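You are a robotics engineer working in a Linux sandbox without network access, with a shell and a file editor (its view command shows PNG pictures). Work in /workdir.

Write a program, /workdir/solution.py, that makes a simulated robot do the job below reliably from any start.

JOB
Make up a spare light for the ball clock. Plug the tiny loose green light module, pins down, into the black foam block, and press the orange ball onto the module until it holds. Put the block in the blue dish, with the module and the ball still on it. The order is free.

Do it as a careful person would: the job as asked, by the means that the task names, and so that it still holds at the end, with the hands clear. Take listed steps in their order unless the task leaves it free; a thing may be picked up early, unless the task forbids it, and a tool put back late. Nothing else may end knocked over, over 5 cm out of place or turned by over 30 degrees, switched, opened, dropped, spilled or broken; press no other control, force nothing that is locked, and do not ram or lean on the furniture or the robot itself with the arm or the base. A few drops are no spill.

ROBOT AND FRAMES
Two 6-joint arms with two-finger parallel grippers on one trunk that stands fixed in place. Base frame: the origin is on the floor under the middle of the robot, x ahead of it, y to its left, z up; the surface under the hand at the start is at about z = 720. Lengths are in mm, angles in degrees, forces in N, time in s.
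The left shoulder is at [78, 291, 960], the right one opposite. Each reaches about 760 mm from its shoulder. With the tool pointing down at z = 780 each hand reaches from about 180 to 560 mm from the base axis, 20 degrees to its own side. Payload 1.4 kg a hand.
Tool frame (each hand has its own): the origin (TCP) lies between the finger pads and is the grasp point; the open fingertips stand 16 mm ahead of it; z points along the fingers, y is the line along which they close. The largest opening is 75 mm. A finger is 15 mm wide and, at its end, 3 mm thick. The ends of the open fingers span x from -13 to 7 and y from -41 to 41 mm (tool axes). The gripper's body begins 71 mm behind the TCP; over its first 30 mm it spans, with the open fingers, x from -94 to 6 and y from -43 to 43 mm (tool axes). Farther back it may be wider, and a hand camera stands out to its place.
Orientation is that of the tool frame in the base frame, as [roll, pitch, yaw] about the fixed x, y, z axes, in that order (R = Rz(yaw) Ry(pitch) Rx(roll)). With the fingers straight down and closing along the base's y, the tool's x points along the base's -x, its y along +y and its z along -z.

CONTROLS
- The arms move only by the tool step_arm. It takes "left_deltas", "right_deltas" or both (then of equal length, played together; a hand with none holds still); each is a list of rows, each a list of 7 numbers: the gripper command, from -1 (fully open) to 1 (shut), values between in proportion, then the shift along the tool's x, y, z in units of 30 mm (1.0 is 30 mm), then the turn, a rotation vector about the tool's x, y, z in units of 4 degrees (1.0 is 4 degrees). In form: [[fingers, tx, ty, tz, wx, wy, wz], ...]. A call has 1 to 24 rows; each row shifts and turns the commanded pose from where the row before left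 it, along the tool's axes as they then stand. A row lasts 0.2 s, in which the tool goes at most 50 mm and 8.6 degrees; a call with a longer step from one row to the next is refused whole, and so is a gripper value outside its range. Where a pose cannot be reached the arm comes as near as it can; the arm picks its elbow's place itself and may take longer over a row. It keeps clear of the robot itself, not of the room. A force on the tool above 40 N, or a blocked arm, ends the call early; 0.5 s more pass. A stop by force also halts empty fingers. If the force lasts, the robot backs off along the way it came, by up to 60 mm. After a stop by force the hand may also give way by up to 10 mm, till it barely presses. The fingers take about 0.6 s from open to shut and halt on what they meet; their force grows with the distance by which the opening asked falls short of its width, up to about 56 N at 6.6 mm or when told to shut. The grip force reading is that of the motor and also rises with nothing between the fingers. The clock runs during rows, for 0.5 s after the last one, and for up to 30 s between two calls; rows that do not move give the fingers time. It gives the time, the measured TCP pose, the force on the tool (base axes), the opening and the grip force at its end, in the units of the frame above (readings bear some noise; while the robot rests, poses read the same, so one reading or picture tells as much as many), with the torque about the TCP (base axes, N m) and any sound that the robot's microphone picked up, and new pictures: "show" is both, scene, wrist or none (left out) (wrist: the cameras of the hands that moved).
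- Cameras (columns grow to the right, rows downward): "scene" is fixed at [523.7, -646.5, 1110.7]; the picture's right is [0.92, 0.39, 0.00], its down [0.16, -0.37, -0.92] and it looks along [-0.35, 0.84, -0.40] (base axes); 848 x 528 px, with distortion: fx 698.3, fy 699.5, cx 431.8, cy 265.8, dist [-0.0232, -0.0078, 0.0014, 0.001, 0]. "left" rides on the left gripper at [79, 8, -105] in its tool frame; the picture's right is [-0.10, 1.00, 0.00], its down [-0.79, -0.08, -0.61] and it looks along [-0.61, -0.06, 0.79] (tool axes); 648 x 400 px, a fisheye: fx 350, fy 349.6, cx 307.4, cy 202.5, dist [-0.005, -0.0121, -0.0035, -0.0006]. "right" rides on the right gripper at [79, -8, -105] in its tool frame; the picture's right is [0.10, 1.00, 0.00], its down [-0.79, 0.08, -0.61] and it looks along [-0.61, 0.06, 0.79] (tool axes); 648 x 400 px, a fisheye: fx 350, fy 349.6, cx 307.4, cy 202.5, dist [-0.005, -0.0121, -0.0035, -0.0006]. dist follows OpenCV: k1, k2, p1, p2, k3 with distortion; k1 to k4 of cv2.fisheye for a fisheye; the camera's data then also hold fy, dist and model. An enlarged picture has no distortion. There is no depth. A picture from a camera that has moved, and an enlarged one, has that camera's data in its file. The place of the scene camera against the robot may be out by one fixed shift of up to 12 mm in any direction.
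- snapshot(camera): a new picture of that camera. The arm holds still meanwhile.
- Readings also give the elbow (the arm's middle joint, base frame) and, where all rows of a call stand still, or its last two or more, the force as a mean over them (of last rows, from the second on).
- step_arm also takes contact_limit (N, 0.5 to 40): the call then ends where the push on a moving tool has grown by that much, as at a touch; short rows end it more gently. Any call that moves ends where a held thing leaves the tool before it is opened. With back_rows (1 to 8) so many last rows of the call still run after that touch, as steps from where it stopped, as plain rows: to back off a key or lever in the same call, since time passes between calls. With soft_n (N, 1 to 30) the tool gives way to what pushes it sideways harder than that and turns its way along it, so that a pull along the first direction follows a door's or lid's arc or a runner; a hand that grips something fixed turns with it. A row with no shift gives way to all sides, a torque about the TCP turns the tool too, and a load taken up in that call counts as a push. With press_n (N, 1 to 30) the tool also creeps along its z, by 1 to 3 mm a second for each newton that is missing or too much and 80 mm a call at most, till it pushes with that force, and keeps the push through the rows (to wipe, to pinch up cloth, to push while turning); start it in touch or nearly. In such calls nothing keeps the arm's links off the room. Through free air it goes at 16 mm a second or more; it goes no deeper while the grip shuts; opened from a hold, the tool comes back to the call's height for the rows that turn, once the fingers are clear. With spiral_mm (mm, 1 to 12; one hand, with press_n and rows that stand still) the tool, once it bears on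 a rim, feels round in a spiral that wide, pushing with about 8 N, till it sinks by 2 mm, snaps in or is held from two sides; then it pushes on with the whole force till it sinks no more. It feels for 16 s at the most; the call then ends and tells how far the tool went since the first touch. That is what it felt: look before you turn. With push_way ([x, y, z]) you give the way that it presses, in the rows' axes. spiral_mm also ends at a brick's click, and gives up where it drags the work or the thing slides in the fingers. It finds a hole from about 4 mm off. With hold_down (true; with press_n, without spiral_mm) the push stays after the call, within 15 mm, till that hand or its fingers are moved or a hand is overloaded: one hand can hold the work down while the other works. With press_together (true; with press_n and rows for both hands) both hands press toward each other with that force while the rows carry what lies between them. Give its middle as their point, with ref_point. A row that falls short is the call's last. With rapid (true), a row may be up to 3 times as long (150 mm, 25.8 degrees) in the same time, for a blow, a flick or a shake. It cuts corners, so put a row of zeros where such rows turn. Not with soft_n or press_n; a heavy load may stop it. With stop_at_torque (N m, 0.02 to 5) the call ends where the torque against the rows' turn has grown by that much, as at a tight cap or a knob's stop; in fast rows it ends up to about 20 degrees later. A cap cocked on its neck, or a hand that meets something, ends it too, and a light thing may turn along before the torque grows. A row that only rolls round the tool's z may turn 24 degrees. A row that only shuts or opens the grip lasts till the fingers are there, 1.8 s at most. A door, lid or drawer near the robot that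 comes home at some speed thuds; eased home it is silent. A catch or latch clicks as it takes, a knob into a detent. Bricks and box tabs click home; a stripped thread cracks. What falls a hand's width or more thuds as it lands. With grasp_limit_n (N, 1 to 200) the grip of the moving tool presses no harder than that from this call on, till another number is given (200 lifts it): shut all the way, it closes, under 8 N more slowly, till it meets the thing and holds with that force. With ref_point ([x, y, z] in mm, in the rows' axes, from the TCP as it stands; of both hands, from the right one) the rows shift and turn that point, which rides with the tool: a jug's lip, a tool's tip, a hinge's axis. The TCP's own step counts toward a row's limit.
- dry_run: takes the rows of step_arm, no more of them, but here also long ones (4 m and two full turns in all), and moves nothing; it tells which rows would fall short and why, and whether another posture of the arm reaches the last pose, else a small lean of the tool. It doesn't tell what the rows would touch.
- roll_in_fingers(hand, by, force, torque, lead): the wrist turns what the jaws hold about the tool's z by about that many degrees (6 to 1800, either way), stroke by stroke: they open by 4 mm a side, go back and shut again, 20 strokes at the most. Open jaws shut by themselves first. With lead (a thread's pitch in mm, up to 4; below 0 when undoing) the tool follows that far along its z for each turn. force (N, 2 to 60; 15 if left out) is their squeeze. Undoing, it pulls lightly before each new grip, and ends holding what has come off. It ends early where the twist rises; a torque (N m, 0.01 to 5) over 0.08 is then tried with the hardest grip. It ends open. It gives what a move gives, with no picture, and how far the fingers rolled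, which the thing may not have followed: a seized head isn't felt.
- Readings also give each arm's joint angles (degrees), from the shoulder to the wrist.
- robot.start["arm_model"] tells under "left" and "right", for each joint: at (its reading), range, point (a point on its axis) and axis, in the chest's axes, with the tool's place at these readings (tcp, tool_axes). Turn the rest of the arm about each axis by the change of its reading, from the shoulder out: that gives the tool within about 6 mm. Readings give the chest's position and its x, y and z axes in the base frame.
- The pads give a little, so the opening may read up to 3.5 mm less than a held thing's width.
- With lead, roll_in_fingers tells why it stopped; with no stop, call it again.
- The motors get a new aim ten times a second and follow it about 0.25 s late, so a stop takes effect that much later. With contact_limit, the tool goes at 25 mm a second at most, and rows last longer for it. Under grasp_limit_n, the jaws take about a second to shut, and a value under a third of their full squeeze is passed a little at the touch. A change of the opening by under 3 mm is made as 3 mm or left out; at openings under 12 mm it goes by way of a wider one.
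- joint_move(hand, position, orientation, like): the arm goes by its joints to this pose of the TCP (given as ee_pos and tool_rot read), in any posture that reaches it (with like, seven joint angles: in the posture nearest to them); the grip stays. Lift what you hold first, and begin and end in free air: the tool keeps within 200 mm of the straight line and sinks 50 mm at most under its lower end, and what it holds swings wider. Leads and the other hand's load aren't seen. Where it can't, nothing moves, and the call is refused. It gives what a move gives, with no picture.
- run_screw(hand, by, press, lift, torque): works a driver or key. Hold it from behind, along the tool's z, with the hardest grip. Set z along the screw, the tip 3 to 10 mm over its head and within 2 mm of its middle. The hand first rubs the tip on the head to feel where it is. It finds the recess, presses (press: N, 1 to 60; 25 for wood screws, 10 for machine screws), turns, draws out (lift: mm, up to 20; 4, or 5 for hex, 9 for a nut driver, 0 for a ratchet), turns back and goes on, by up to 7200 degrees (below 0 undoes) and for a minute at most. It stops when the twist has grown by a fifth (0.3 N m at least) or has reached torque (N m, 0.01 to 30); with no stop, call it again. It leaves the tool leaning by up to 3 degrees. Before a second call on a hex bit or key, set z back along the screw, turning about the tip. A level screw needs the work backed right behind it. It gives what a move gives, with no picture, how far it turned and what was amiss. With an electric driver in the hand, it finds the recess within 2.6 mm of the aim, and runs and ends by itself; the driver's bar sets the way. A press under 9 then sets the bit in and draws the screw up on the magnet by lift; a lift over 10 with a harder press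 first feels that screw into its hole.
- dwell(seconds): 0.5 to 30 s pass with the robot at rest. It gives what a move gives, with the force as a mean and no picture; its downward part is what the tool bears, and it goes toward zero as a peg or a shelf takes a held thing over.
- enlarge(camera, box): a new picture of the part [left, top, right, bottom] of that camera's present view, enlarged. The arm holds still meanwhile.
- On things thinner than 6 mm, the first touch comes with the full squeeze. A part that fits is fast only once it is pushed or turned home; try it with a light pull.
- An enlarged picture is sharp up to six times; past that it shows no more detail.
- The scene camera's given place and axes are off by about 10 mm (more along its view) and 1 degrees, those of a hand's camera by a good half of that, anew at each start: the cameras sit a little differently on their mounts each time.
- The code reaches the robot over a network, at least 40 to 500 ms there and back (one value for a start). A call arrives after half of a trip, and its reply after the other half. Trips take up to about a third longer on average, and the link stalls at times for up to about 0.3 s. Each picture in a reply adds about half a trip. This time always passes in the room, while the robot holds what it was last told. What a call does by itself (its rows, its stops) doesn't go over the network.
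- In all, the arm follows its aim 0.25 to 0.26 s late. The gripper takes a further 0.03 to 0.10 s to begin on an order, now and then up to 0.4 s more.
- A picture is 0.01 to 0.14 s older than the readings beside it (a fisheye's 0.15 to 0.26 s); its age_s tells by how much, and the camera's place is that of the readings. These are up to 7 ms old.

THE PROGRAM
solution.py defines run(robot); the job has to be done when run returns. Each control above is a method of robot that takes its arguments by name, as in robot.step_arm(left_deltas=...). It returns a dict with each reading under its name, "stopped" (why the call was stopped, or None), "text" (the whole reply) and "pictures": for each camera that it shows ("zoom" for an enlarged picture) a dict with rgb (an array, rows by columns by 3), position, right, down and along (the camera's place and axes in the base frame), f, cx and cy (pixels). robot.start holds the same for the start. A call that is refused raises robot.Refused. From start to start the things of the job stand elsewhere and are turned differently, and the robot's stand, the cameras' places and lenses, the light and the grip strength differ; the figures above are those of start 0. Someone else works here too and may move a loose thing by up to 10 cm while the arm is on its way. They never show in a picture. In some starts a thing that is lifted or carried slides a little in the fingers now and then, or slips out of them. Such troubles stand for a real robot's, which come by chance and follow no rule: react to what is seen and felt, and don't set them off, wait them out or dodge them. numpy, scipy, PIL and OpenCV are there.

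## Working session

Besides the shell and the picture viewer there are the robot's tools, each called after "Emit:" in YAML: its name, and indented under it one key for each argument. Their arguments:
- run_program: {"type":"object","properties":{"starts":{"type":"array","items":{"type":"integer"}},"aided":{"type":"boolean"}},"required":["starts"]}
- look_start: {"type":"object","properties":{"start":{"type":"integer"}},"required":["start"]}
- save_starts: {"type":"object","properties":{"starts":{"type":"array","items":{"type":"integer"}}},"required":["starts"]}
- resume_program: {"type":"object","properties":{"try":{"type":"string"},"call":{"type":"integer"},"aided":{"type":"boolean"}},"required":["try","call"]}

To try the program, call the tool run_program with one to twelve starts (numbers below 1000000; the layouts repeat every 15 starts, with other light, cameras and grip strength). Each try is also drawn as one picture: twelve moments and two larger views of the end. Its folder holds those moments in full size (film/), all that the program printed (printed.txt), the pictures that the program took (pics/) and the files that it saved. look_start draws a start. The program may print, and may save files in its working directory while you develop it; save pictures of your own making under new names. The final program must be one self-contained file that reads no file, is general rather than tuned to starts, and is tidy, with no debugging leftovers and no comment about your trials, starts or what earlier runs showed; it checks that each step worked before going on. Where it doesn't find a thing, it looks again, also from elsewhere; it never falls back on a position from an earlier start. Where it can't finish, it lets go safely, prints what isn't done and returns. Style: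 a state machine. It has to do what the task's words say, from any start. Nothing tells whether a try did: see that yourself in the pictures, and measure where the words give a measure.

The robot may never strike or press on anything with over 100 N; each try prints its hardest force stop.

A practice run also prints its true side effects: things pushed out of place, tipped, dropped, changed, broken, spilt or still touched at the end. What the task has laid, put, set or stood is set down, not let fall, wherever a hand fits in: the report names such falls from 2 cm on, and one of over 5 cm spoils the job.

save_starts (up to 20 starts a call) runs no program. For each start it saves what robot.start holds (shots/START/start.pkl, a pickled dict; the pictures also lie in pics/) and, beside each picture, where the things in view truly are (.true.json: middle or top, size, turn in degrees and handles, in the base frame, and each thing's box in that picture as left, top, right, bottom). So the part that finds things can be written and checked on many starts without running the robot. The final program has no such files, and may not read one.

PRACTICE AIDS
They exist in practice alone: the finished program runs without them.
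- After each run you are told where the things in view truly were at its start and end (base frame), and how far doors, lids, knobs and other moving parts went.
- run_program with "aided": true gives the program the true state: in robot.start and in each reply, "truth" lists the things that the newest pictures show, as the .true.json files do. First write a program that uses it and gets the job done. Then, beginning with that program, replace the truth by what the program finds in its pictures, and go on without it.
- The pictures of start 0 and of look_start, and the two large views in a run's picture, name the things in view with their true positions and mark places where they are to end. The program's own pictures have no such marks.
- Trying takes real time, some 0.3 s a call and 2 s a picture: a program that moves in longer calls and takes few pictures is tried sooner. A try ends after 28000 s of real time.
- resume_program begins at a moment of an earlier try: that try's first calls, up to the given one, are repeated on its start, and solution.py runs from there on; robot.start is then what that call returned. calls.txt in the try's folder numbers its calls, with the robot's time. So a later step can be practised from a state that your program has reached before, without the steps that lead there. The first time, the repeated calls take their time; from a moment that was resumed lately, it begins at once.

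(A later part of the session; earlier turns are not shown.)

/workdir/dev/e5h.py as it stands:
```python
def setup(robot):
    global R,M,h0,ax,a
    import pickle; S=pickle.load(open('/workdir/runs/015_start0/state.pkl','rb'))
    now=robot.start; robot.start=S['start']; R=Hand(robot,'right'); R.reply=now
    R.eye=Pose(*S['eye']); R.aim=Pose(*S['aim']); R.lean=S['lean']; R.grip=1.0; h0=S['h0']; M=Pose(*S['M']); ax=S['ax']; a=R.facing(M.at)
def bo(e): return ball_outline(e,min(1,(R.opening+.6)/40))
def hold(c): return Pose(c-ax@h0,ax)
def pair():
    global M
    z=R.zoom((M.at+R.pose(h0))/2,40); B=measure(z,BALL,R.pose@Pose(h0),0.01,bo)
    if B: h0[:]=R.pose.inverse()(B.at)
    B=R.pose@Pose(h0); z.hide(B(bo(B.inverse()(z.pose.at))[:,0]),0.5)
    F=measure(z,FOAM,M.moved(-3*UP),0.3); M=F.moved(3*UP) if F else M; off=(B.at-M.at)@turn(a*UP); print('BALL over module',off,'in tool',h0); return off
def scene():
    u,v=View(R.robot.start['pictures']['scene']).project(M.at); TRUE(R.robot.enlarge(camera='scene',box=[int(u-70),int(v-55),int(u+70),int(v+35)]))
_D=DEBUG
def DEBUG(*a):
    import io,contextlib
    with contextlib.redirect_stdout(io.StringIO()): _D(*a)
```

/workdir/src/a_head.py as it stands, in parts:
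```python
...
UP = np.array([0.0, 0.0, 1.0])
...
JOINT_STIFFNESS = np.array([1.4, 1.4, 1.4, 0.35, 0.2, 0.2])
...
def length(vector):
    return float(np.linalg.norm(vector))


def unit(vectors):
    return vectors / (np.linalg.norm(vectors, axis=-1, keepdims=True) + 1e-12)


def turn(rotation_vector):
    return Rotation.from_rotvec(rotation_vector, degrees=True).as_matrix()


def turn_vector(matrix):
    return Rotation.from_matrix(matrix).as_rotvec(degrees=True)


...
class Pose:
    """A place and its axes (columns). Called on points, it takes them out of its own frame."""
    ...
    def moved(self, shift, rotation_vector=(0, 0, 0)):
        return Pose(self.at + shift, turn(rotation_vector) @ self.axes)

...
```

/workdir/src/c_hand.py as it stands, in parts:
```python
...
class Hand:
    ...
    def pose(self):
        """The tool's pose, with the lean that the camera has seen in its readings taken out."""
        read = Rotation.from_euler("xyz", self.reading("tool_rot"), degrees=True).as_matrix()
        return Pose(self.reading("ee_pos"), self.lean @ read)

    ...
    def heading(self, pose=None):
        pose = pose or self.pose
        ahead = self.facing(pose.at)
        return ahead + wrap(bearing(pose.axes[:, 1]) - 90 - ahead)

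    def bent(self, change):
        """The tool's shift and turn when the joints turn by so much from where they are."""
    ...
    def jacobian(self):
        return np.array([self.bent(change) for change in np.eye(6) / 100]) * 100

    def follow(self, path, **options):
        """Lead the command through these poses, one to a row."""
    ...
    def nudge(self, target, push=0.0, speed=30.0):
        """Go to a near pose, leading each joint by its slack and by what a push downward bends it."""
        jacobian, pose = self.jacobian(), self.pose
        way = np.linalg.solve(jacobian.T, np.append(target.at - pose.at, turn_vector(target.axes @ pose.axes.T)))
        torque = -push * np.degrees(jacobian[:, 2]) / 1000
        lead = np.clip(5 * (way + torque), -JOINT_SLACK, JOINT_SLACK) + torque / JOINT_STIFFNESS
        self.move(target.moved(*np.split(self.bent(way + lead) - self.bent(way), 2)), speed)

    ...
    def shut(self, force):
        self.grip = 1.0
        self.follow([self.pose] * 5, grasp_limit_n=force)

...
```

Emit:
resume_program:
  try: "015_start0"
  call: 92
  aided: true

```text
start 0: the program ran to its end; ended at 149 s after 23 calls; force stops 0; side effects: ball spare is still touched; picture: runs/021_start0/film.png
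truly, at the start (base frame, mm): black foam block middle [396.0, 63.0, 724.0], turned -21.0 degrees; light module from the foam block middle [271.0, 194.0, 724.0], turned 134.0 degrees; blue dish middle [351.0, -160.0, 731.0], turned -145.0 degrees; ping pong ball middle [480.0, -40.0, 740.0], turned -90.0 degrees; tester contact slider middle [497.0, 279.0, 745.0], slid to -0.0 (shut 0.0, open 12.0); cell tester middle [515.0, 310.0, 733.0], turned -90.0 degrees; green carrier board middle [545.0, -355.0, 757.0], turned -86.0 degrees; sleeve offcut middle [622.0, -240.0, 757.0], turned -98.0 degrees; offcut tin middle [635.0, -245.0, 761.0], turned -84.0 degrees; alkaline cell middle [468.0, 440.0, 729.0], turned -90.0 degrees; alkaline cell middle [488.0, 440.0, 729.0], turned -90.0 degrees; small cell tray middle [500.0, 440.0, 726.0], turned -90.0 degrees; rechargeable cell middle [508.0, 440.0, 729.0], turned -90.0 degrees; rechargeable cell middle [528.0, 440.0, 729.0], turned -90.0 degrees
truly, at the end (base frame, mm): black foam block middle [393.0, 57.0, 735.0], turned -21.0 degrees; light module from the foam block middle [393.0, 57.0, 743.0], turned 159.0 degrees; blue dish middle [351.0, -160.0, 731.0], turned -145.0 degrees; ping pong ball middle [393.0, 57.0, 762.0], turned -75.0 degrees; tester contact slider middle [497.0, 279.0, 745.0], slid to -0.0 (shut 0.0, open 12.0); cell tester middle [515.0, 310.0, 733.0], turned -90.0 degrees; alkaline cell middle [468.0, 440.0, 729.0], turned -90.0 degrees; alkaline cell middle [488.0, 440.0, 729.0], turned -90.0 degrees; small cell tray middle [500.0, 440.0, 726.0], turned -90.0 degrees; rechargeable cell middle [508.0, 440.0, 729.0], turned -90.0 degrees; yellow jumper wire middle [701.0, -6.0, 749.0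]; blue jumper wire middle [702.0, -9.0, 753.0]; rechargeable cell middle [528.0, 440.0, 729.0], turned -90.0 degrees; white jumper wire middle [705.0, -13.0, 756.0]; teal jumper wire middle [714.0, -2.0, 755.0]; teal front enable wire hour plug middle [725.0, -31.0, 740.0], turned -104.0 degrees
truly, parts that move: tester contact slider slides from 0 (shut) to 12 (open) mm: -0 at the start, -0 to -0 on the way, -0 at the end
.7 n24 at[387.1  70.1 763.4] lead[-2.3 -3.1 -8.7] F[-2.  -1.7  2. ] w38.8 g22.1   
      TRUE black foam b [395.0, 59.0, 724.0] -21.0 0 [720.0, 728.0]
      TRUE light module [395.0, 59.0, 732.0] 159.0 0 [728.0, 736.0]
      TRUE ping pong ba [394.0, 58.0, 753.0] -75.0 1 [733.0, 773.0]
RUB BALL over module [-1.   0.4 21.7] in tool [-1.5  0.1  7. ]
 r t123.5 n24 at[386.3  70.2 763.8] lead[-1.5 -3.2 -9.1] F[-3.2 -3.5  1.7] w38.8 g22.0   
      TRUE black foam b [394.0, 59.0, 724.0] -21.0 0 [720.0, 728.0]
      TRUE light module [394.0, 59.0, 732.0] 159.0 0 [728.0, 736.0]
      TRUE ping pong ba [393.0, 58.0, 753.0] -75.0 1 [733.0, 773.0]
RUB BALL over module [-0.8  0.6 21.8] in tool [-1.4  0.   6.8]
 r t125.7 n6 at[386.   69.8 768.7] lead[3.3 0.7 9.4] F[ 6.3  6.8 -3.3] w38.8 g22.1   
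      TRUE black foam b [393.0, 58.0, 724.0] -21.0 0 [720.0, 728.0]
      TRUE light module [393.0, 58.0, 732.0] 159.0 0 [728.0, 736.0]
      TRUE ping pong ba [392.0, 57.0, 757.0] -75.0 1 [736.0, 777.0]
 r t127.5 n6 at[386.6  69.4 763.3] lead[-1.8 -4.  -9.7] F[-1.  -0.6  3.1] w38.8 g22.3   
      TRUE ping pong ba [393.0, 58.0, 753.0] -75.0 1 [733.0, 773.0]
LAND BALL over module [ 0.1  0.4 21.7] in tool [-1.4  0.   6.9]
 r t133.3 n24 at[386.4  70.  763.5] lead[-1.6 -4.6 -9.9] F[-1.7 -2.7  2.6] w38.8 g21.4   
      TRUE black foam b [394.0, 58.0, 724.0] -21.0 0 [720.0, 728.0]
      TRUE light module [394.0, 58.0, 732.0] 159.0 0 [728.0, 736.0]
RUB BALL over module [ 0.1  0.4 21.8] in tool [-1.4  0.   7. ]
 r t139.0 n24 at[386.8  70.2 763.4] lead[-2.  -4.8 -9.8] F[1.6 1.1 3.4] w38.8 g22.5   
      TRUE ping pong ba [394.0, 58.0, 753.0] -75.0 1 [733.0, 773.0]
RUB BALL over module [ 0.   0.4 21.7] in tool [-1.5  0.   7. ]
 r t144.8 n24 at[387.2  70.3 761.9] lead[-2.4 -4.9 -8.3] F[0.9 1.4 2.4] w38.8 g22.1   {'heard': 'snap'}
      TRUE ping pong ba [394.0, 58.0, 751.0] -75.0 0 [731.0, 771.0]
RUB BALL over module [ 0.3  0.3 19.9] in tool [-1.5  0.1  7. ]
 r t146.4 n3 at[387.   71.  762.9] lead[ 0.2 -0.7 -1. ] F[-3.9 -4.4  0.3] w38.8 g21.8   
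      TRUE ping pong ba [394.0, 58.0, 752.0] -75.0 0 [732.0, 772.0]
BALL over module [ 0.6  0.4 19.9] in tool [-1.4  0.   6.9]
 r t148.4 n5 at[386.1  70.5 774.2] lead[ 2.9  2.7 10.1] F[ 0.4 -0.3 -2.8] w38.8 g22.3   
      TRUE black foam b [393.0, 57.0, 735.0] -21.0 1 [731.0, 739.0]
      TRUE light module [393.0, 57.0, 743.0] 159.0 1 [739.0, 747.0]
      TRUE ping pong ba [393.0, 57.0, 762.0] -75.0 1 [742.0, 783.0]
```

```bash
cd /workdir; cut -c1-200 runs/021_start0/printed.txt | grep -v -E "fit|TRUE" | head -22
```

```text
 r t104.0 n5 at[387.9  73.8 777.2] lead[-0.9 -1.3 -4.1] F[-1.3 -1.3  1.1] w38.8 g22.1 {'grasp_limit_n': 25}  
BALL over module [ 1.8  0.6 34.1] in tool [-1.8  0.1  7.3]
[[-6.5  5.7  0.   0.   0.1  1. ]
 [-2.1 -2.4 -8.3 -0.8  0.7 -0. ]
 [-3.5 -4.  -4.2 -0.8  0.7 -0. ]
 [-2.8 -3.2  0.1 -0.8  0.7 -0. ]
 [ 2.2 -1.9 -0.  -0.7 -0.7 -0.1]
 [-0.6  0.5  0.   0.1  0.1 -1. ]]
 r t106.1 n5 at[386.2  70.3 763.7] lead[-1.4 -3.3 -9. ] F[-1.5 -0.3  1.8] w38.8 g22.0   
LAND BALL over module [-1.1  0.5 21.7] in tool [-1.5  0.   7.1]
 r t111.9 n24 at[386.5  71.1 763.3] lead[-1.7 -4.1 -8.6] F[-2.5 -1.7  2.6] w38.8 g22.1   
RUB BALL over module [-0.6  0.1 21.7] in tool [-1.5  0.   7. ]
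 r t117.7 n24 at[387.1  70.1 763.4] lead[-2.3 -3.1 -8.7] F[-2.  -1.7  2. ] w38.8 g22.1   
RUB BALL over module [-1.   0.4 21.7] in tool [-1.5  0.1  7. ]
 r t123.5 n24 at[386.3  70.2 763.8] lead[-1.5 -3.2 -9.1] F[-3.2 -3.5  1.7] w38.8 g22.0   
RUB BALL over module [-0.8  0.6 21.8] in tool [-1.4  0.   6.8]
 r t125.7 n6 at[386.   69.8 768.7] lead[3.3 0.7 9.4] F[ 6.3  6.8 -3.3] w38.8 g22.1   
 r t127.5 n6 at[386.6  69.4 763.3] lead[-1.8 -4.  -9.7] F[-1.  -0.6  3.1] w38.8 g22.3   
LAND BALL over module [ 0.1  0.4 21.7] in tool [-1.4  0.   6.9]
 r t133.3 n24 at[386.4  70.  763.5] lead[-1.6 -4.6 -9.9] F[-1.7 -2.7  2.6] w38.8 g21.4   
RUB BALL over module [ 0.1  0.4 21.8] in tool [-1.4  0.   7. ]
 r t139.0 n24 at[386.8  70.2 763.4] lead[-2.  -4.8 -9.8] F[1.6 1.1 3.4] w38.8 g22.5   
```

```bash
cd /workdir; cat > dev/e6.py <<'EOF'
def wr(h,base,r,t):
    J=h.jacobian(); per=np.array([length(J[3,:3]),length(J[4,:3])])
    return base.moved(*np.split(h.bent(np.array([0,0,0,-r/per[0],-t/per[1],0])),2))
def run(robot):
    setup(robot)
    R.shut(25); pair()
    R.nudge(hold(M.at+21.5*UP),1.0); print('LAND',end=' '); off=pair()
    base=R.aim
    for r,t in [(0,2),(0,4),(0,6),(0,8),(0,5),(0,2),(0,0),(0,-2),(0,-4),(0,-6),(0,-8),(0,-4),(0,0),(0,2),(3,0),(5,0),(7,0),(3,0),(0,0),(-2,0),(-4,0),(-6,0),(-8,0),(0,0)]:
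        if R.sounds: break
        R.follow([wr(R,base,r,t)]*2); print('RUB',r,t,'foam',M.at@turn(a*UP),end=' '); off=pair()
    R.nudge(R.pose); pair(); R.nudge(R.pose.moved(15*UP)); scene()
    print(' '*3000)
EOF
cat src/a_head.py dev/dbg.py src/b_vision.py src/c_hand.py dev/e5h.py dev/e6.py > solution.py
```

```text
(no output)
```

Emit:
resume_program:
  try: "015_start0"
  call: 92

```text
start 0: the program ran to its end; ended at 143 s after 56 calls; force stops 0; side effects: ball spare is still touched; picture: runs/022_start0/film.png
truly, at the start (base frame, mm): black foam block middle [396.0, 63.0, 724.0], turned -21.0 degrees; light module from the foam block middle [271.0, 194.0, 724.0], turned 134.0 degrees; blue dish middle [351.0, -160.0, 731.0], turned -145.0 degrees; ping pong ball middle [480.0, -40.0, 740.0], turned -90.0 degrees; tester contact slider middle [497.0, 279.0, 745.0], slid to -0.0 (shut 0.0, open 12.0); cell tester middle [515.0, 310.0, 733.0], turned -90.0 degrees; green carrier board middle [545.0, -355.0, 757.0], turned -86.0 degrees; sleeve offcut middle [622.0, -240.0, 757.0], turned -98.0 degrees; offcut tin middle [635.0, -245.0, 761.0], turned -84.0 degrees; alkaline cell middle [468.0, 440.0, 729.0], turned -90.0 degrees; alkaline cell middle [488.0, 440.0, 729.0], turned -90.0 degrees; small cell tray middle [500.0, 440.0, 726.0], turned -90.0 degrees; rechargeable cell middle [508.0, 440.0, 729.0], turned -90.0 degrees; rechargeable cell middle [528.0, 440.0, 729.0], turned -90.0 degrees
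truly, at the end (base frame, mm): black foam block middle [392.0, 55.0, 724.0], turned -21.0 degrees; light module from the foam block middle [392.0, 55.0, 732.0], turned 159.0 degrees; blue dish middle [351.0, -160.0, 731.0], turned -145.0 degrees; ping pong ball middle [391.0, 54.0, 764.0], turned -75.0 degrees; tester contact slider middle [497.0, 279.0, 745.0], slid to -0.0 (shut 0.0, open 12.0); cell tester middle [515.0, 310.0, 733.0], turned -90.0 degrees; alkaline cell middle [468.0, 440.0, 729.0], turned -90.0 degrees; alkaline cell middle [488.0, 440.0, 729.0], turned -90.0 degrees; small cell tray middle [500.0, 440.0, 726.0], turned -90.0 degrees; rechargeable cell middle [508.0, 440.0, 729.0], turned -90.0 degrees; yellow jumper wire middle [701.0, -6.0, 749.0]; rechargeable cell middle [528.0, 440.0, 729.0], turned -90.0 degrees; blue jumper wire middle [702.0, -9.0, 753.0]; white jumper wire middle [705.0, -13.0, 756.0]; teal jumper wire middle [714.0, -2.0, 755.0]; teal front enable wire hour plug middle [725.0, -31.0, 740.0], turned -104.0 degrees
truly, parts that move: tester contact slider slides from 0 (shut) to 12 (open) mm: -0 at the start, -0 to -0 on the way, -0 at the end
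```

```bash
cd /workdir; cut -c1-130 runs/022_start0/printed.txt | grep -v -E "fit|TRUE" | head -56
```

```text
 r t104.0 n5 at[387.9  73.8 777.2] lead[-0.9 -1.3 -4.1] F[-1.3 -1.3  1.1] w38.8 g22.1 {'grasp_limit_n': 25}  
BALL over module [ 1.8  0.6 34.1] in tool [-1.9  0.1  7.3]
 r t106.0 n5 at[386.1  70.5 765.9] lead[ -1.3  -3.5 -11.2] F[2.  3.5 3.5] w38.8 g22.0   
LAND BALL over module [-2.5  0.7 24.3] in tool [-1.5  0.   7.1]
 r t107.4 n2 at[385.3  71.2 765.8] lead[ -2.   -2.9 -11.1] F[-1.3 -1.2  3.8] w38.8 g22.2   
RUB 0 2 foam [ 312.7 -244.2  734.7] BALL over module [-2.5  0.7 24.3] in tool [-1.5  0.1  7. ]
 r t108.8 n2 at[384.9  72.  765.8] lead[ -3.1  -2.4 -11. ] F[3.8 4.2 3.9] w38.8 g22.1   
RUB 0 4 foam [ 312.7 -243.1  734.7] BALL over module [-2.5  0.6 24.2] in tool [-1.5  0.1  7. ]
 r t110.1 n2 at[384.1  72.8 766.3] lead[ -3.9  -1.9 -11.4] F[0.9 1.  2.6] w38.8 g22.1   
RUB 0 6 foam [ 313.  -242.2  734.7] BALL over module [-2.3  1.3 24.3] in tool [-1.6  0.1  7.1]
 r t111.5 n2 at[383.3  73.6 766.3] lead[ -4.6  -1.4 -11.2] F[-0.1  0.9  2.7] w38.8 g22.3   
RUB 0 8 foam [ 312.9 -241.6  735.1] BALL over module [-2.4  1.2 24.3] in tool [-1.6  0.   7.1]
 r t112.9 n2 at[383.7  73.3 766.2] lead[ -2.7  -3.1 -11.3] F[2.9 3.3 4. ] w38.8 g22.1   
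RUB 0 5 foam [ 313.  -240.4  735.1] BALL over module [-2.4  1.2 24.3] in tool [-1.5  0.1  7. ]
 r t114.3 n2 at[384.   72.8 766.2] lead[ -0.7  -4.5 -11.4] F[-0.6 -0.2  3.3] w38.8 g22.8   
RUB 0 2 foam [ 313.1 -240.8  735.1] BALL over module [-2.3  1.3 24.3] in tool [-1.5  0.1  7. ]
 r t115.6 n2 at[384.7  72.2 766.1] lead[  0.1  -5.2 -11.4] F[-3.2 -3.9  3.3] w38.8 g22.0   
RUB 0 0 foam [ 312.8 -241.5  735.1] BALL over module [-2.4  0.9 24.4] in tool [-1.5  0.   7. ]
 r t117.0 n2 at[386.4  69.7 763.5] lead[-0.1 -4.1 -8.8] F[-6.3 -5.4  1.9] w38.8 g22.1   
RUB 0 -2 foam [ 312.8 -242.1  735. ] BALL over module [-0.9 -0.3 21.7] in tool [-1.5  0.1  7. ]
 r t118.4 n2 at[387.7  69.  763.4] lead[ 0.1 -4.7 -8.6] F[-3.5 -3.4  3.2] w38.8 g21.8   
RUB 0 -4 foam [ 310.5 -243.9  735. ] BALL over module [-0.9 -0.1 21.7] in tool [-1.5  0.1  7. ]
 r t119.9 n2 at[388.3  69.  763.5] lead[ 0.9 -6.  -8.6] F[2.7 3.1 1.9] w38.8 g22.3   
RUB 0 -6 foam [ 310.9 -245.6  734.9] BALL over module [-0.9 -0.1 21.7] in tool [-1.5  0.1  7. ]
 r t121.3 n2 at[389.6  67.4 763.8] lead[ 1.1 -5.8 -8.8] F[0.6 1.  2.7] w38.8 g22.3   
RUB 0 -8 foam [ 311.3 -246.2  734.9] BALL over module [-0.9  0.2 21.8] in tool [-1.5  0.1  6.9]
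 r t122.7 n2 at[389.3  67.6 763.8] lead[-1.5 -3.3 -8.9] F[-4.4 -5.1  1.9] w38.8 g22.7   
RUB 0 -4 foam [ 311.  -248.5  735.2] BALL over module [-0.8  0.1 21.9] in tool [-1.5  0.1  7. ]
 r t124.3 n2 at[388.6  69.2 763.8] lead[-3.8 -2.2 -9.1] F[4.6 5.4 1.3] w38.8 g21.9   
RUB 0 0 foam [ 310.8 -248.   735.1] BALL over module [-0.9  0.7 21.9] in tool [-1.5  0.1  7. ]
 r t125.7 n2 at[386.9  69.9 763.8] lead[-3.6 -1.6 -9.1] F[-3.4 -4.1  1.8] w38.8 g21.4   
RUB 0 2 foam [ 311.7 -247.   735.1] BALL over module [-0.8  0.4 21.8] in tool [-1.5  0.1  7. ]
 r t127.0 n2 at[387.7  70.5 763.6] lead[-0.9 -1.3 -8.9] F[3.7 4.3 3. ] w38.8 g21.8   
RUB 3 0 foam [ 311.  -244.9  735.2] BALL over module [-1.   0.5 21.8] in tool [-1.5  0.   7. ]
 r t128.4 n2 at[387.3  71.2 763.5] lead[ 0.8 -0.5 -8.9] F[-0.4 -0.5  3.1] w38.8 g22.2   
RUB 5 0 foam [ 312.2 -245.2  735. ] BALL over module [-1.   0.4 21.8] in tool [-1.4  0.1  6.9]
 r t129.8 n2 at[387.8  71.4 763.4] lead[ 1.6  0.8 -8.7] F[-0.4 -0.8  3.1] w38.8 g21.8   
RUB 7 0 foam [ 312.3 -244.4  735. ] BALL over module [-1.1  0.4 21.8] in tool [-1.5  0.   7. ]
 r t131.2 n2 at[388.2  71.2 763.6] lead[-1.4 -2.  -8.9] F[1.3 0.6 2.6] w38.8 g22.2   
RUB 3 0 foam [ 313.  -244.6  734.8] BALL over module [-1.1  0.4 21.7] in tool [-1.5  0.   7. ]
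 r t132.6 n2 at[387.5  71.8 763.4] lead[-2.7 -4.8 -8.7] F[3.5 4.4 3.3] w38.8 g21.4   
RUB 0 0 foam [ 313.1 -245.   735.1] BALL over module [-1.1  0.4 21.7] in tool [-1.5  0.   7. ]
 r t134.0 n2 at[387.7  71.3 763.4] lead[-4.3 -5.8 -8.6] F[1.9 2.5 3.6] w38.8 g21.8   
RUB -2 0 foam [ 313.2 -244.1  734.8] BALL over module [-1.1  0.4 21.7] in tool [-1.5  0.   7. ]
 r t135.4 n2 at[386.2  69.3 763.8] lead[-4.1 -5.3 -9. ] F[-1.2 -2.8  1.8] w38.8 g21.8   
RUB -4 0 foam [ 312.9 -244.6  734.9] BALL over module [-1.1  0.4 21.9] in tool [-1.5  0.1  7. ]
 r t136.8 n2 at[384.6  68.  763.5] lead[-3.8 -5.5 -8.6] F[-3.6 -4.1  1.7] w38.8 g21.7   
RUB -6 0 foam [ 310.3 -244.8  735.1] BALL over module [-0.9  0.4 21.9] in tool [-1.4  0.1  6.9]
 r t138.2 n2 at[384.2  66.  763.8] lead[-4.7 -5.  -8.7] F[3.3 3.2 1.5] w38.8 g22.3   
RUB -8 0 foam [ 308.  -244.5  734.9] BALL over module [-0.8  0.4 22. ] in tool [-1.5  0.   7. ]
 r t139.6 n2 at[383.8  67.3 763.5] lead[ 1.  -0.3 -8.8] F[1.8 0.3 1.9] w38.8 g22.4   
RUB 0 0 foam [ 306.1 -245.5  735. ] BALL over module [-0.8  0.4 21.9] in tool [-1.4  0.   6.9]
 r t141.1 n3 at[383.9  67.6 764.3] lead[-0.1 -0.3 -0.8] F[-1.5 -2.2  0. ] w38.8 g21.8   
BALL over module [-0.7  0.4 21.9] in tool [-1.4  0.1  6.9]
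 r t143.0 n5 at[384.3  66.5 776.2] lead[1.6 3.3 9.5] F[ 2.9  2.8 -2.1] w38.8 g22.2   
                                                                                                                                  
```

```bash
cd /workdir; cat > dev/e6.py <<'EOF'
def flex(h,base,shift):
    J=h.jacobian(); c=np.zeros(6); c[2:5]=np.linalg.solve(J[2:5,:3].T,shift)
    return base.moved(*np.split(h.bent(c),2))
def hole():
    import io,contextlib
    with contextlib.redirect_stdout(io.StringIO()): pair()
    o=R.pose(h0-19.6*ax[2])-M.at; print('HOLE',(o@turn(a*UP)).round(2).tolist()); return o
def run(robot):
    setup(robot); rng=np.random.default_rng()
    R.shut(25); hole()
    R.nudge(hold(M.at+21.5*UP+turn(a*UP)@[0.6,0,0]),1.0); print('LAND',end=' '); o=hole()
    for i in range(12):
        if R.sounds: break
        base=R.pose; path=[]; c=-o+turn(a*UP)@[0.4,0.3,2.1]
        for k in range(6):
            s=c+np.append(rng.normal(0,0.25,2),0)
            path+=[flex(R,base,s+2.5*UP)]*2+[flex(R,base,s-2*UP)]*2
        R.follow(path); print('TAPS',end=' '); o=hole()
    R.nudge(R.pose); hole(); R.nudge(R.pose.moved(15*UP)); scene()
    print(' '*3000)
EOF
cat src/a_head.py dev/dbg.py src/b_vision.py src/c_hand.py dev/e5h.py dev/e6.py > solution.py
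```

```text
(no output)
```

Emit:
resume_program:
  try: "015_start0"
  call: 92

```text
start 0: the program ran to its end; ended at 179 s after 32 calls; force stops 0; side effects: ball spare is still touched; picture: runs/023_start0/film.png
truly, at the start (base frame, mm): black foam block middle [396.0, 63.0, 724.0], turned -21.0 degrees; light module from the foam block middle [271.0, 194.0, 724.0], turned 134.0 degrees; blue dish middle [351.0, -160.0, 731.0], turned -145.0 degrees; ping pong ball middle [480.0, -40.0, 740.0], turned -90.0 degrees; tester contact slider middle [497.0, 279.0, 745.0], slid to -0.0 (shut 0.0, open 12.0); cell tester middle [515.0, 310.0, 733.0], turned -90.0 degrees; green carrier board middle [545.0, -355.0, 757.0], turned -86.0 degrees; sleeve offcut middle [622.0, -240.0, 757.0], turned -98.0 degrees; offcut tin middle [635.0, -245.0, 761.0], turned -84.0 degrees; alkaline cell middle [468.0, 440.0, 729.0], turned -90.0 degrees; alkaline cell middle [488.0, 440.0, 729.0], turned -90.0 degrees; small cell tray middle [500.0, 440.0, 726.0], turned -90.0 degrees; rechargeable cell middle [508.0, 440.0, 729.0], turned -90.0 degrees; rechargeable cell middle [528.0, 440.0, 729.0], turned -90.0 degrees
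truly, at the end (base frame, mm): black foam block middle [391.0, 58.0, 724.0], turned -21.0 degrees; light module from the foam block middle [391.0, 58.0, 732.0], turned 159.0 degrees; blue dish middle [351.0, -160.0, 731.0], turned -145.0 degrees; ping pong ball middle [393.0, 61.0, 775.0], turned -75.0 degrees; tester contact slider middle [497.0, 279.0, 745.0], slid to -0.0 (shut 0.0, open 12.0); cell tester middle [515.0, 310.0, 733.0], turned -90.0 degrees; alkaline cell middle [468.0, 440.0, 729.0], turned -90.0 degrees; alkaline cell middle [488.0, 440.0, 729.0], turned -90.0 degrees; small cell tray middle [500.0, 440.0, 726.0], turned -90.0 degrees; rechargeable cell middle [508.0, 440.0, 729.0], turned -90.0 degrees; yellow jumper wire middle [701.0, -6.0, 749.0]; rechargeable cell middle [528.0, 440.0, 729.0], turned -90.0 degrees; blue jumper wire middle [702.0, -9.0, 753.0]; white jumper wire middle [705.0, -13.0, 756.0]; teal jumper wire middle [714.0, -2.0, 755.0]; blue front latch wire hour plug middle [724.0, -36.0, 740.0], turned -104.0 degrees
truly, parts that move: tester contact slider slides from 0 (shut) to 12 (open) mm: -0 at the start, -0 to -0 on the way, -0 at the end
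```

```bash
cd /workdir; cut -c1-130 runs/023_start0/printed.txt | grep -v -E "fit|TRUE" | head -56
```

```text
 r t104.0 n5 at[387.9  73.8 777.2] lead[-0.9 -1.3 -4.1] F[-1.3 -1.3  1.1] w38.8 g22.1 {'grasp_limit_n': 25}  
HOLE [1.82, 0.62, 14.49]
 r t106.0 n5 at[387.2  71.4 763.6] lead[-2.  -4.  -8.9] F[-1.4 -0.1  1.3] w38.8 g22.0   
LAND HOLE [0.59, 0.43, 1.71]
 r t111.8 n24 at[388.2  73.4 766.5] lead[-0.8 -2.5 -4.5] F[1.4 2.1 2.2] w38.8 g22.2   
TAPS HOLE [3.94, 0.26, 4.6]
 r t117.6 n24 at[386.   71.6 765.9] lead[-0.4 -0.8 -3.9] F[-1.6 -2.1  0.4] w38.8 g21.9   
TAPS HOLE [1.55, 0.61, 3.8]
 r t123.3 n24 at[386.   71.9 766.2] lead[-0.5 -1.9 -4. ] F[ 1.2  1.4 -0.2] w38.8 g22.3   
TAPS HOLE [1.51, 0.55, 3.97]
 r t129.1 n24 at[385.1  71.7 766.2] lead[-0.3 -1.2 -3.9] F[-0.4  0.7  0.1] w38.8 g22.2   
TAPS HOLE [0.92, 0.68, 3.88]
 r t134.9 n24 at[385.3  71.7 765.6] lead[-0.1 -1.1 -3.2] F[2.4 2.6 0.6] w38.8 g22.0   
TAPS HOLE [0.86, 0.74, 3.12]
 r t140.7 n24 at[385.3  72.2 767.2] lead[-0.1 -1.3 -4.6] F[0.7 1.2 0.9] w38.8 g22.2   
TAPS HOLE [0.99, 0.66, 5.04]
 r t146.5 n24 at[385.8  73.1 766.9] lead[-0.8 -1.6 -4.6] F[-0.3 -0.9  1.2] w38.8 g22.0   
TAPS HOLE [2.49, 0.81, 4.73]
 r t152.2 n24 at[385.5  72.9 769.1] lead[-0.6 -1.7 -6.8] F[-5.2 -4.9  0.8] w38.8 g22.1   
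TAPS HOLE [2.42, 0.84, 6.99]
 r t158.0 n24 at[384.7  71.6 767.8] lead[ 0.1 -1.  -5.6] F[-3.3 -3.7  0.9] w38.8 g21.8   
TAPS HOLE [0.83, 1.09, 5.73]
 r t163.7 n24 at[384.9  71.7 766.2] lead[ 0.1 -1.1 -4. ] F[ 0.5  0.1 -0.7] w38.8 g22.3   
TAPS HOLE [1.12, 1.02, 3.73]
 r t169.5 n24 at[385.6  72.5 767.4] lead[-0.7 -2.1 -4.8] F[2.2 2.4 0.8] w38.8 g22.3   
TAPS HOLE [2.45, 0.56, 4.9]
 r t175.2 n24 at[385.6  72.2 767.7] lead[-0.9 -1.5 -5.1] F[ 0.2 -0.3  0.9] w38.8 g22.1   
TAPS HOLE [2.21, 0.94, 5.34]
 r t176.6 n2 at[386.4  73.  771.7] lead[-0.8 -0.8 -4. ] F[-1.8 -1.7 -0.3] w38.8 g21.6   
HOLE [3.5, 0.82, 9.34]
 r t178.7 n6 at[386.6  72.7 786.9] lead[1.7 2.4 6.3] F[-2.  -0.2 -1.6] w38.8 g21.9   
                                                                                                                                  
```

```bash
cd /workdir; cat > dev/e6.py <<'EOF'
def hole():
    import io,contextlib
    with contextlib.redirect_stdout(io.StringIO()): pair()
    o=R.pose(h0-19.6*ax[2])-M.at; print('HOLE',(o@turn(a*UP)).round(2).tolist(),'rot',turn_vector(R.pose.axes@ax.T)@turn(a*UP)); return o
def run(robot):
    setup(robot)
    R.shut(25); hole()
    for i in range(6):
        R.nudge(hold(M.at+21.5*UP+turn(a*UP)@[0.5,0,0]),1.0); print('LAND',end=' '); o=hole()
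        if o[2]<2.8: break
        R.nudge(hold(M.at+31*UP))
    p=R.pose; P=R.pose(h0-19.6*ax[2]); J=R.jacobian(); tq=-np.degrees(J[:,2])/1000
    lead=np.split(R.bent(tq*6/JOINT_STIFFNESS),2)
    def at(tilt,twist):
        Q=turn(turn(a*UP)@tilt)@turn(twist*UP); return Pose(P+Q@(p.at-P),Q@p.axes).moved(*lead)
    for tilt in ([4,0,0],[-4,0,0],[0,4,0],[0,-4,0])*2:
        for tw in ((0,7,14,14),(7,0,-7,-14,-14),(-7,0,0)):
            if R.sounds: break
            R.follow([at(tilt,t) for t in tw]); print('TWIST',tilt,tw[-1],end=' '); hole()
    R.follow([at([0,0,0],R.heading(R.aim)/2-R.heading(p)/2),at([0,0,0],0)]); hole()
    R.nudge(R.pose); hole(); R.nudge(R.pose.moved(15*UP)); scene()
    print(' '*3000)
EOF
cat src/a_head.py dev/dbg.py src/b_vision.py src/c_hand.py dev/e5h.py dev/e6.py > solution.py
```

```text
(no output)
```

Emit:
resume_program:
  try: "015_start0"
  call: 92

```text
start 0: the program ran to its end; ended at 153 s after 58 calls; force stops 0; side effects: ball spare is still touched; picture: runs/024_start0/film.png
truly, at the start (base frame, mm): black foam block middle [396.0, 63.0, 724.0], turned -21.0 degrees; light module from the foam block middle [271.0, 194.0, 724.0], turned 134.0 degrees; blue dish middle [351.0, -160.0, 731.0], turned -145.0 degrees; ping pong ball middle [480.0, -40.0, 740.0], turned -90.0 degrees; tester contact slider middle [497.0, 279.0, 745.0], slid to -0.0 (shut 0.0, open 12.0); cell tester middle [515.0, 310.0, 733.0], turned -90.0 degrees; green carrier board middle [545.0, -355.0, 757.0], turned -86.0 degrees; sleeve offcut middle [622.0, -240.0, 757.0], turned -98.0 degrees; offcut tin middle [635.0, -245.0, 761.0], turned -84.0 degrees; alkaline cell middle [468.0, 440.0, 729.0], turned -90.0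 degrees; alkaline cell middle [488.0, 440.0, 729.0], turned -90.0 degrees; small cell tray middle [500.0, 440.0, 726.0], turned -90.0 degrees; rechargeable cell middle [508.0, 440.0, 729.0], turned -90.0 degrees; rechargeable cell middle [528.0, 440.0, 729.0], turned -90.0 degrees
truly, at the end (base frame, mm): black foam block middle [390.0, 54.0, 724.0], turned -20.0 degrees; light module from the foam block middle [390.0, 54.0, 732.0], turned 160.0 degrees; blue dish middle [351.0, -160.0, 731.0], turned -145.0 degrees; ping pong ball middle [390.0, 54.0, 763.0], turned -75.0 degrees; tester contact slider middle [497.0, 279.0, 745.0], slid to -0.0 (shut 0.0, open 12.0); cell tester middle [515.0, 310.0, 733.0], turned -90.0 degrees; alkaline cell middle [468.0, 440.0, 729.0], turned -90.0 degrees; alkaline cell middle [488.0, 440.0, 729.0], turned -90.0 degrees; small cell tray middle [500.0, 440.0, 726.0], turned -90.0 degrees; rechargeable cell middle [508.0, 440.0, 729.0], turned -90.0 degrees; yellow jumper wire middle [701.0, -6.0, 749.0]; rechargeable cell middle [528.0, 440.0, 729.0], turned -90.0 degrees; blue jumper wire middle [702.0, -9.0, 753.0]; white jumper wire middle [705.0, -13.0, 756.0]; teal jumper wire middle [714.0, -2.0, 755.0]; teal front enable wire hour plug middle [725.0, -31.0, 740.0], turned -104.0 degrees
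truly, parts that move: tester contact slider slides from 0 (shut) to 12 (open) mm: -0 at the start, -0 to -0 on the way, -0 at the end
```

```bash
cd /workdir; cut -c1-130 runs/024_start0/printed.txt | grep -v -E "fit|TRUE" | head -56
```

```text
 r t104.0 n5 at[387.9  73.8 777.2] lead[-0.9 -1.3 -4.1] F[-1.3 -1.3  1.1] w38.8 g22.1 {'grasp_limit_n': 25}  
HOLE [1.82, 0.62, 14.49] rot [ 0.1 -0.  -0. ]
 r t106.0 n5 at[385.6  70.4 763.8] lead[-0.5 -3.1 -9.1] F[-5.2 -4.7  1.6] w38.8 g22.0   
LAND HOLE [-0.8, 0.3, 2.23] rot [ 0.1  0.7 -0.1]
 r t107.8 n4 at[386.   69.2 762.7] lead[ -6.9  -9.7 -19.6] F[2.7 3.  6.7] w38.8 g22.2   
TWIST [4, 0, 0] 14 HOLE [-1.5, -0.44, 2.34] rot [ 4.2  0.7 13.3]
 r t109.7 n5 at[386.3  71.1 763.1] lead[ -7.8 -11.  -19.9] F[0.4 0.6 4.3] w38.8 g21.6   
TWIST [4, 0, 0] -14 HOLE [0.23, 0.46, 2.19] rot [  4.    1.1 -13.5]
 r t111.2 n3 at[385.2  70.1 762.9] lead[ -6.4 -10.3 -19.7] F[0.3 0.2 6.1] w38.8 g21.7   
TWIST [4, 0, 0] 0 HOLE [-0.93, 0.32, 2.51] rot [ 4.5  1.1 -0.9]
 r t112.9 n4 at[384.1  71.6 762.8] lead[ -7.8  -9.7 -19.6] F[0.6 1.  6.4] w38.8 g22.1   
TWIST [-4, 0, 0] 14 HOLE [0.05, 0.06, 2.34] rot [-3.8  1.7 13.5]
 r t114.9 n5 at[382.2  72.2 762.3] lead[ -6.5  -9.6 -19.2] F[-6.4 -7.5  5.5] w38.8 g22.2   
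TWIST [-4, 0, 0] -14 HOLE [-0.79, 1.48, 1.91] rot [ -4.2   0.6 -13.3]
 r t116.4 n3 at[382.5  72.5 763. ] lead[ -6.5 -10.3 -19.8] F[5.  6.3 5.3] w38.8 g21.9   
TWIST [-4, 0, 0] 0 HOLE [-0.63, 0.8, 2.27] rot [-3.6  1.1 -0.4]
 r t118.1 n4 at[386.2  71.1 762.5] lead[ -7.3  -9.  -19.2] F[1.5 1.  4.5] w38.8 g22.0   
TWIST [0, 4, 0] 14 HOLE [-0.35, -0.33, 2.53] rot [ 0.7  5.1 13.4]
 r t120.1 n5 at[384.9  71.9 762.2] lead[ -6.6  -9.2 -18.9] F[4.  4.9 5.6] w38.8 g22.1   
TWIST [0, 4, 0] -14 HOLE [-0.45, 1.68, 2.24] rot [ -0.4   4.8 -13.3]
 r t121.7 n3 at[383.9  70.9 762.2] lead[ -5.3  -8.5 -18.9] F[-4.1 -5.   5.1] w38.8 g21.4   
TWIST [0, 4, 0] 0 HOLE [-0.64, 0.75, 2.6] rot [ 0.3  5.4 -0.8]
 r t123.3 n4 at[382.5  67.4 763. ] lead[ -6.   -8.1 -20. ] F[4.1 2.7 6.4] w38.8 g22.1   
TWIST [0, -4, 0] 14 HOLE [-0.64, 0.31, 1.99] rot [-0.  -2.4 13.5]
 r t125.3 n5 at[383.1  68.  762.9] lead[ -7.2  -8.  -19.9] F[-3.7 -3.8  6.3] w38.8 g22.2   
TWIST [0, -4, 0] -14 HOLE [0.13, 0.58, 1.77] rot [  0.3  -2.8 -13.5]
 r t126.8 n3 at[382.4  67.4 762.6] lead[ -6.2  -7.8 -19.6] F[-3.3 -2.   5.5] w38.8 g22.4   
TWIST [0, -4, 0] 0 HOLE [-0.94, 0.45, 1.95] rot [ 0.2 -2.4 -0.3]
 r t128.6 n4 at[385.1  66.8 762.6] lead[ -6.   -7.3 -19.5] F[-3.4 -4.5  6.1] w38.8 g22.0   
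TWIST [4, 0, 0] 14 HOLE [-1.55, -0.23, 2.34] rot [ 4.1  1.2 13.4]
 r t130.5 n5 at[385.3  68.9 763. ] lead[ -6.8  -8.8 -19.8] F[-2.3 -3.2  5.4] w38.8 g22.3   
TWIST [4, 0, 0] -14 HOLE [0.31, 0.64, 2.14] rot [  3.8   1.3 -13.7]
 r t132.0 n3 at[384.4  68.2 762.7] lead[ -5.6  -8.4 -19.5] F[1.9 0.9 5.2] w38.8 g21.7   
TWIST [4, 0, 0] 0 HOLE [-0.92, 0.6, 2.45] rot [ 4.4  1.4 -0.8]
 r t133.8 n4 at[382.4  70.8 762.8] lead[ -6.1  -8.9 -19.6] F[6.2 8.  5. ] w38.8 g21.8   
TWIST [-4, 0, 0] 14 HOLE [-0.06, 0.07, 2.38] rot [-3.9  2.  13.4]
 r t135.7 n5 at[381.4  70.1 762.2] lead[ -5.7  -7.5 -19.1] F[-5.1 -5.   5.8] w38.8 g21.8   
TWIST [-4, 0, 0] -14 HOLE [-0.84, 1.49, 1.91] rot [ -4.3   0.9 -13.4]
 r t137.3 n3 at[381.6  70.3 762.5] lead[ -5.6  -8.1 -19.3] F[1.2 0.8 6.4] w38.8 g22.1   
TWIST [-4, 0, 0] 0 HOLE [-0.67, 0.81, 2.28] rot [-4.   1.4 -0.4]
 r t139.0 n4 at[384.9  69.3 762. ] lead[ -6.   -7.2 -18.7] F[-5.3 -5.8  5.5] w38.8 g22.1   
TWIST [0, 4, 0] 14 HOLE [-0.35, -0.28, 2.58] rot [ 0.3  5.4 13.4]
 r t141.0 n5 at[383.7  70.3 762.1] lead[ -5.4  -7.6 -18.8] F[-4.5 -4.9  4.7] w38.8 g22.4   
TWIST [0, 4, 0] -14 HOLE [-0.5, 1.76, 2.26] rot [ -0.8   5.5 -13.3]
 r t142.5 n3 at[384.   69.7 762.2] lead[ -5.4  -7.3 -18.9] F[4.5 4.8 5.4] w38.8 g22.1   
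TWIST [0, 4, 0] 0 HOLE [-0.69, 0.8, 2.61] rot [ 0.3  5.4 -0.5]
 r t144.3 n4 at[381.1  66.  762.8] lead[ -4.6  -6.7 -19.8] F[-2.8 -4.   6.8] w38.8 g22.1   
TWIST [0, -4, 0] 14 HOLE [-1.3, 0.73, 1.99] rot [-0.3 -1.8 13.4]
 r t146.2 n5 at[382.8  67.1 762.9] lead[ -6.9  -7.1 -19.9] F[-3.5 -5.1  6.9] w38.8 g22.4   
TWIST [0, -4, 0] -14 HOLE [0.36, 0.45, 1.76] rot [  0.2  -2.8 -13.6]
 r t147.8 n3 at[382.   67.1 762.9] lead[ -5.8  -7.5 -19.9] F[2.8 1.8 6.1] w38.8 g22.3   
TWIST [0, -4, 0] 0 HOLE [-0.45, 0.18, 1.88] rot [ 0.2 -2.5 -0.5]
 r t149.1 n2 at[382.6  68.1 762.4] lead[ -5.2  -7.1 -19.2] F[-4.4 -4.4  5. ] w38.8 g22.3   
HOLE [-0.55, 0.28, 2.11] rot [ 0.2  1.  -0.6]
 r t151.0 n5 at[383.9  67.8 763.9] lead[-1.3  0.3 -1.5] F[-0.3 -2.2  0.8] w38.8 g22.1   
HOLE [-0.56, 0.31, 2.14] rot [ 0.2  1.  -0.6]
```

```bash
cd /workdir; sed -i 's/for tw in ((0,7,14,14),(7,0,-7,-14,-14),(-7,0,0)):/for tw in ((0,-7,-14,-14),(-17,-17),(-20,-20),(-23,-23),(-28,-28),(-21,-14,-7,0,7,14,21,28,28),(21,14,7,0,0)):/; s/    R.follow(\[at(\[0,0,0\],R.heading.*$//' dev/e6.py
cat src/a_head.py dev/dbg.py src/b_vision.py src/c_hand.py dev/e5h.py dev/e6.py > solution.py
```

```text
(no output)
```

Emit:
resume_program:
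  try: "015_start0"
  call: 92

```text
start 0: the program ran to its end; ended at 124 s after 24 calls; force stops 0; side effects: ball spare is still touched; picture: runs/025_start0/film.png
truly, at the start (base frame, mm): black foam block middle [396.0, 63.0, 724.0], turned -21.0 degrees; light module from the foam block middle [271.0, 194.0, 724.0], turned 134.0 degrees; blue dish middle [351.0, -160.0, 731.0], turned -145.0 degrees; ping pong ball middle [480.0, -40.0, 740.0], turned -90.0 degrees; tester contact slider middle [497.0, 279.0, 745.0], slid to -0.0 (shut 0.0, open 12.0); cell tester middle [515.0, 310.0, 733.0], turned -90.0 degrees; green carrier board middle [545.0, -355.0, 757.0], turned -86.0 degrees; sleeve offcut middle [622.0, -240.0, 757.0], turned -98.0 degrees; offcut tin middle [635.0, -245.0, 761.0], turned -84.0 degrees; alkaline cell middle [468.0, 440.0, 729.0], turned -90.0 degrees; alkaline cell middle [488.0, 440.0, 729.0], turned -90.0 degrees; small cell tray middle [500.0, 440.0, 726.0], turned -90.0 degrees; rechargeable cell middle [508.0, 440.0, 729.0], turned -90.0 degrees; rechargeable cell middle [528.0, 440.0, 729.0], turned -90.0 degrees
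truly, at the end (base frame, mm): black foam block middle [387.0, 57.0, 738.0], turned -30.0 degrees; light module from the foam block middle [387.0, 57.0, 746.0], turned 150.0 degrees; blue dish middle [351.0, -160.0, 731.0], turned -145.0 degrees; ping pong ball middle [387.0, 59.0, 765.0], turned -88.0 degrees; tester contact slider middle [497.0, 279.0, 745.0], slid to -0.0 (shut 0.0, open 12.0); cell tester middle [515.0, 310.0, 733.0], turned -90.0 degrees; alkaline cell middle [468.0, 440.0, 729.0], turned -90.0 degrees; alkaline cell middle [488.0, 440.0, 729.0], turned -90.0 degrees; small cell tray middle [500.0, 440.0, 726.0], turned -90.0 degrees; rechargeable cell middle [508.0, 440.0, 729.0], turned -90.0 degrees; rechargeable cell middle [528.0, 440.0, 729.0], turned -90.0 degrees; yellow jumper wire middle [701.0, -6.0, 749.0]; blue jumper wire middle [702.0, -9.0, 753.0]; white jumper wire middle [705.0, -13.0, 756.0]; teal jumper wire middle [714.0, -2.0, 755.0]; sponge middle [500.0, 555.0, 736.0]
truly, parts that move: tester contact slider slides from 0 (shut) to 12 (open) mm: -0 at the start, -0 to -0 on the way, -0 at the end
```

```bash
cd /workdir; cut -c1-130 runs/025_start0/printed.txt | grep -E "HOLE|heard" | head -56
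```

```text
HOLE [1.82, 0.62, 14.49] rot [ 0.1 -0.  -0. ]
LAND HOLE [-1.19, 0.57, 2.17] rot [ 0.1  0.5 -0. ]
TWIST [4, 0, 0] -14 HOLE [-0.26, 0.67, 2.19] rot [  3.9   0.9 -13.7]
TWIST [4, 0, 0] -17 HOLE [-0.09, 0.64, 2.16] rot [  4.    1.  -16.3]
TWIST [4, 0, 0] -20 HOLE [0.11, 0.57, 2.1] rot [  4.    0.9 -19.5]
TWIST [4, 0, 0] -23 HOLE [0.33, 0.56, 2.13] rot [  4.1   1.2 -22.4]
TWIST [4, 0, 0] -28 HOLE [0.48, 0.77, 2.3] rot [  4.1   1.3 -27.5]
TWIST [4, 0, 0] 28 HOLE [-0.96, -1.05, 2.21] rot [ 4.1  0.3 27.2]
TWIST [4, 0, 0] 0 HOLE [0.02, 0.54, 2.45] rot [3.7 0.7 0.3]
 r t120.2 n4 at[379.2  71.3 761.2] lead[ -3.   -8.2 -18.4] F[3.8 4.4 4.6] w38.8 g22.1   {'heard': 'snap'}
TWIST [-4, 0, 0] -14 HOLE [0.15, -0.26, 0.22] rot [ -3.8   1.1 -13.4]
HOLE [1.04, 0.06, -0.6] rot [ -3.7   1.  -13.4]
```

```bash
cd /workdir; cat > dev/e6.py <<'EOF'
def hole():
    import io,contextlib
    with contextlib.redirect_stdout(io.StringIO()): pair()
    o=R.pose(h0-19.6*ax[2])-M.at; print('HOLE',(o@turn(a*UP)).round(2).tolist(),'rot',turn_vector(R.pose.axes@ax.T)@turn(a*UP)); return o
def run(robot):
    setup(robot)
    R.shut(25); hole()
    for i in range(6):
        R.nudge(hold(M.at+21.5*UP+turn(a*UP)@[0.5,0,0]),1.0); print('LAND',end=' '); o=hole()
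        if o[2]<2.8: break
        R.nudge(hold(M.at+31*UP))
    for i in range(8):
        if R.sounds: break
        p=hold(R.pose(h0)); P=p(h0-19.6*ax[2]); J=R.jacobian(); tq=-np.degrees(J[:,2])/1000
        lead=np.split(R.bent(tq*6/JOINT_STIFFNESS),2)
        L=unit((o-turn(a*UP)@[0.4,0.3,0])*[1,1,0])
        def at(tilt,twist):
            Q=turn(np.cross(UP,L)*tilt)@turn(twist*UP); return Pose(P+Q@(p.at-P)-5*L,Q@p.axes).moved(*lead)
        R.follow([at(8,t) for t in (0,8,16,8,0,-8,-16,-8)*2]+[at(8,0),at(6,4),at(4,-4),at(2,4),at(0,-4),at(-2,4),at(0,0),at(0,0)]); print('NEST',end=' '); o=hole()
    R.nudge(R.pose); hole(); R.nudge(R.pose.moved(15*UP)); scene()
    print(' '*3000)
EOF
cat src/a_head.py dev/dbg.py src/b_vision.py src/c_hand.py dev/e5h.py dev/e6.py > solution.py
```

```text
(no output)
```

Emit:
resume_program:
  try: "015_start0"
  call: 92

```text
start 0: the program crashed; ended at 107 s after 5 calls; force stops 0; side effects: ball spare is still touched; picture: runs/026_start0/film.png
truly, at the start (base frame, mm): black foam block middle [396.0, 63.0, 724.0], turned -21.0 degrees; light module from the foam block middle [271.0, 194.0, 724.0], turned 134.0 degrees; blue dish middle [351.0, -160.0, 731.0], turned -145.0 degrees; ping pong ball middle [480.0, -40.0, 740.0], turned -90.0 degrees; tester contact slider middle [497.0, 279.0, 745.0], slid to -0.0 (shut 0.0, open 12.0); cell tester middle [515.0, 310.0, 733.0], turned -90.0 degrees; green carrier board middle [545.0, -355.0, 757.0], turned -86.0 degrees; sleeve offcut middle [622.0, -240.0, 757.0], turned -98.0 degrees; offcut tin middle [635.0, -245.0, 761.0], turned -84.0 degrees; alkaline cell middle [468.0, 440.0, 729.0], turned -90.0 degrees; alkaline cell middle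 [488.0, 440.0, 729.0], turned -90.0 degrees; small cell tray middle [500.0, 440.0, 726.0], turned -90.0 degrees; rechargeable cell middle [508.0, 440.0, 729.0], turned -90.0 degrees; rechargeable cell middle [528.0, 440.0, 729.0], turned -90.0 degrees
truly, at the end (base frame, mm): black foam block middle [393.0, 60.0, 724.0], turned -21.0 degrees; light module from the foam block middle [393.0, 60.0, 732.0], turned 159.0 degrees; blue dish middle [351.0, -160.0, 731.0], turned -145.0 degrees; ping pong ball middle [393.0, 60.0, 753.0], turned -75.0 degrees; tester contact slider middle [497.0, 279.0, 745.0], slid to -0.0 (shut 0.0, open 12.0); cell tester middle [515.0, 310.0, 733.0], turned -90.0 degrees; alkaline cell middle [468.0, 440.0, 729.0], turned -90.0 degrees; alkaline cell middle [488.0, 440.0, 729.0], turned -90.0 degrees; small cell tray middle [500.0, 440.0, 726.0], turned -90.0 degrees; rechargeable cell middle [508.0, 440.0, 729.0], turned -90.0 degrees; yellow jumper wire middle [701.0, -6.0, 749.0]; blue jumper wire middle [702.0, -9.0, 753.0]; rechargeable cell middle [528.0, 440.0, 729.0], turned -90.0 degrees; white jumper wire middle [705.0, -13.0, 756.0]; teal jumper wire middle [714.0, -2.0, 755.0]; teal front enable wire hour plug middle [725.0, -31.0, 740.0], turned -104.0 degrees
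truly, parts that move: tester contact slider slides from 0 (shut) to 12 (open) mm: -0 at the start, -0 to -0 on the way, -0 at the end
 r t104.0 n5 at[387.9  73.8 777.2] lead[-0.9 -1.3 -4.1] F[-1.3 -1.3  1.1] w38.8 g22.1 {'grasp_limit_n': 25}  
HOLE [1.82, 0.62, 14.49] rot [ 0.1 -0.  -0. ]
 r t106.0 n5 at[387.2  71.4 763.6] lead[-2.1 -4.1 -8.9] F[-1.4 -0.1  1.3] w38.8 g22.0   
LAND HOLE [0.59, 0.43, 1.71] rot [ 0.1  0.3 -0.1]
Traceback (most recent call last):
  File "solution.py", line 584, in run
    R.follow([at(8,t) for t in (0,8,16,8,0,-8,-16,-8)*2]+[at(8,0),at(6,4),at(4,-4),at(2,4),at(0,-4),at(-2,4),at(0,0),at(0,0)]); print('NEST',end=' '); o=hole()
    ~~~~~~~~^^^^^^^^^^^^^^^^^^^^^^^^^^^^^^^^^^^^^^^^^^^^^^^^^^^^^^^^^^^^^^^^^^^^^^^^^^^^^^^^^^^^^^^^^^^^^^^^^^^^^^^^^^^^^^^^^^
  File "solution.py", line 461, in follow
    self.reply = self.robot.step_arm(**{f"{self.side}_deltas": rows}, **options)
                 ~~~~~~~~~~~~~~~~~~~^^^^^^^^^^^^^^^^^^^^^^^^^^^^^^^^^^^^^^^^^^^^
Refused: row 1 steps farther than a row can; nothing moved
```

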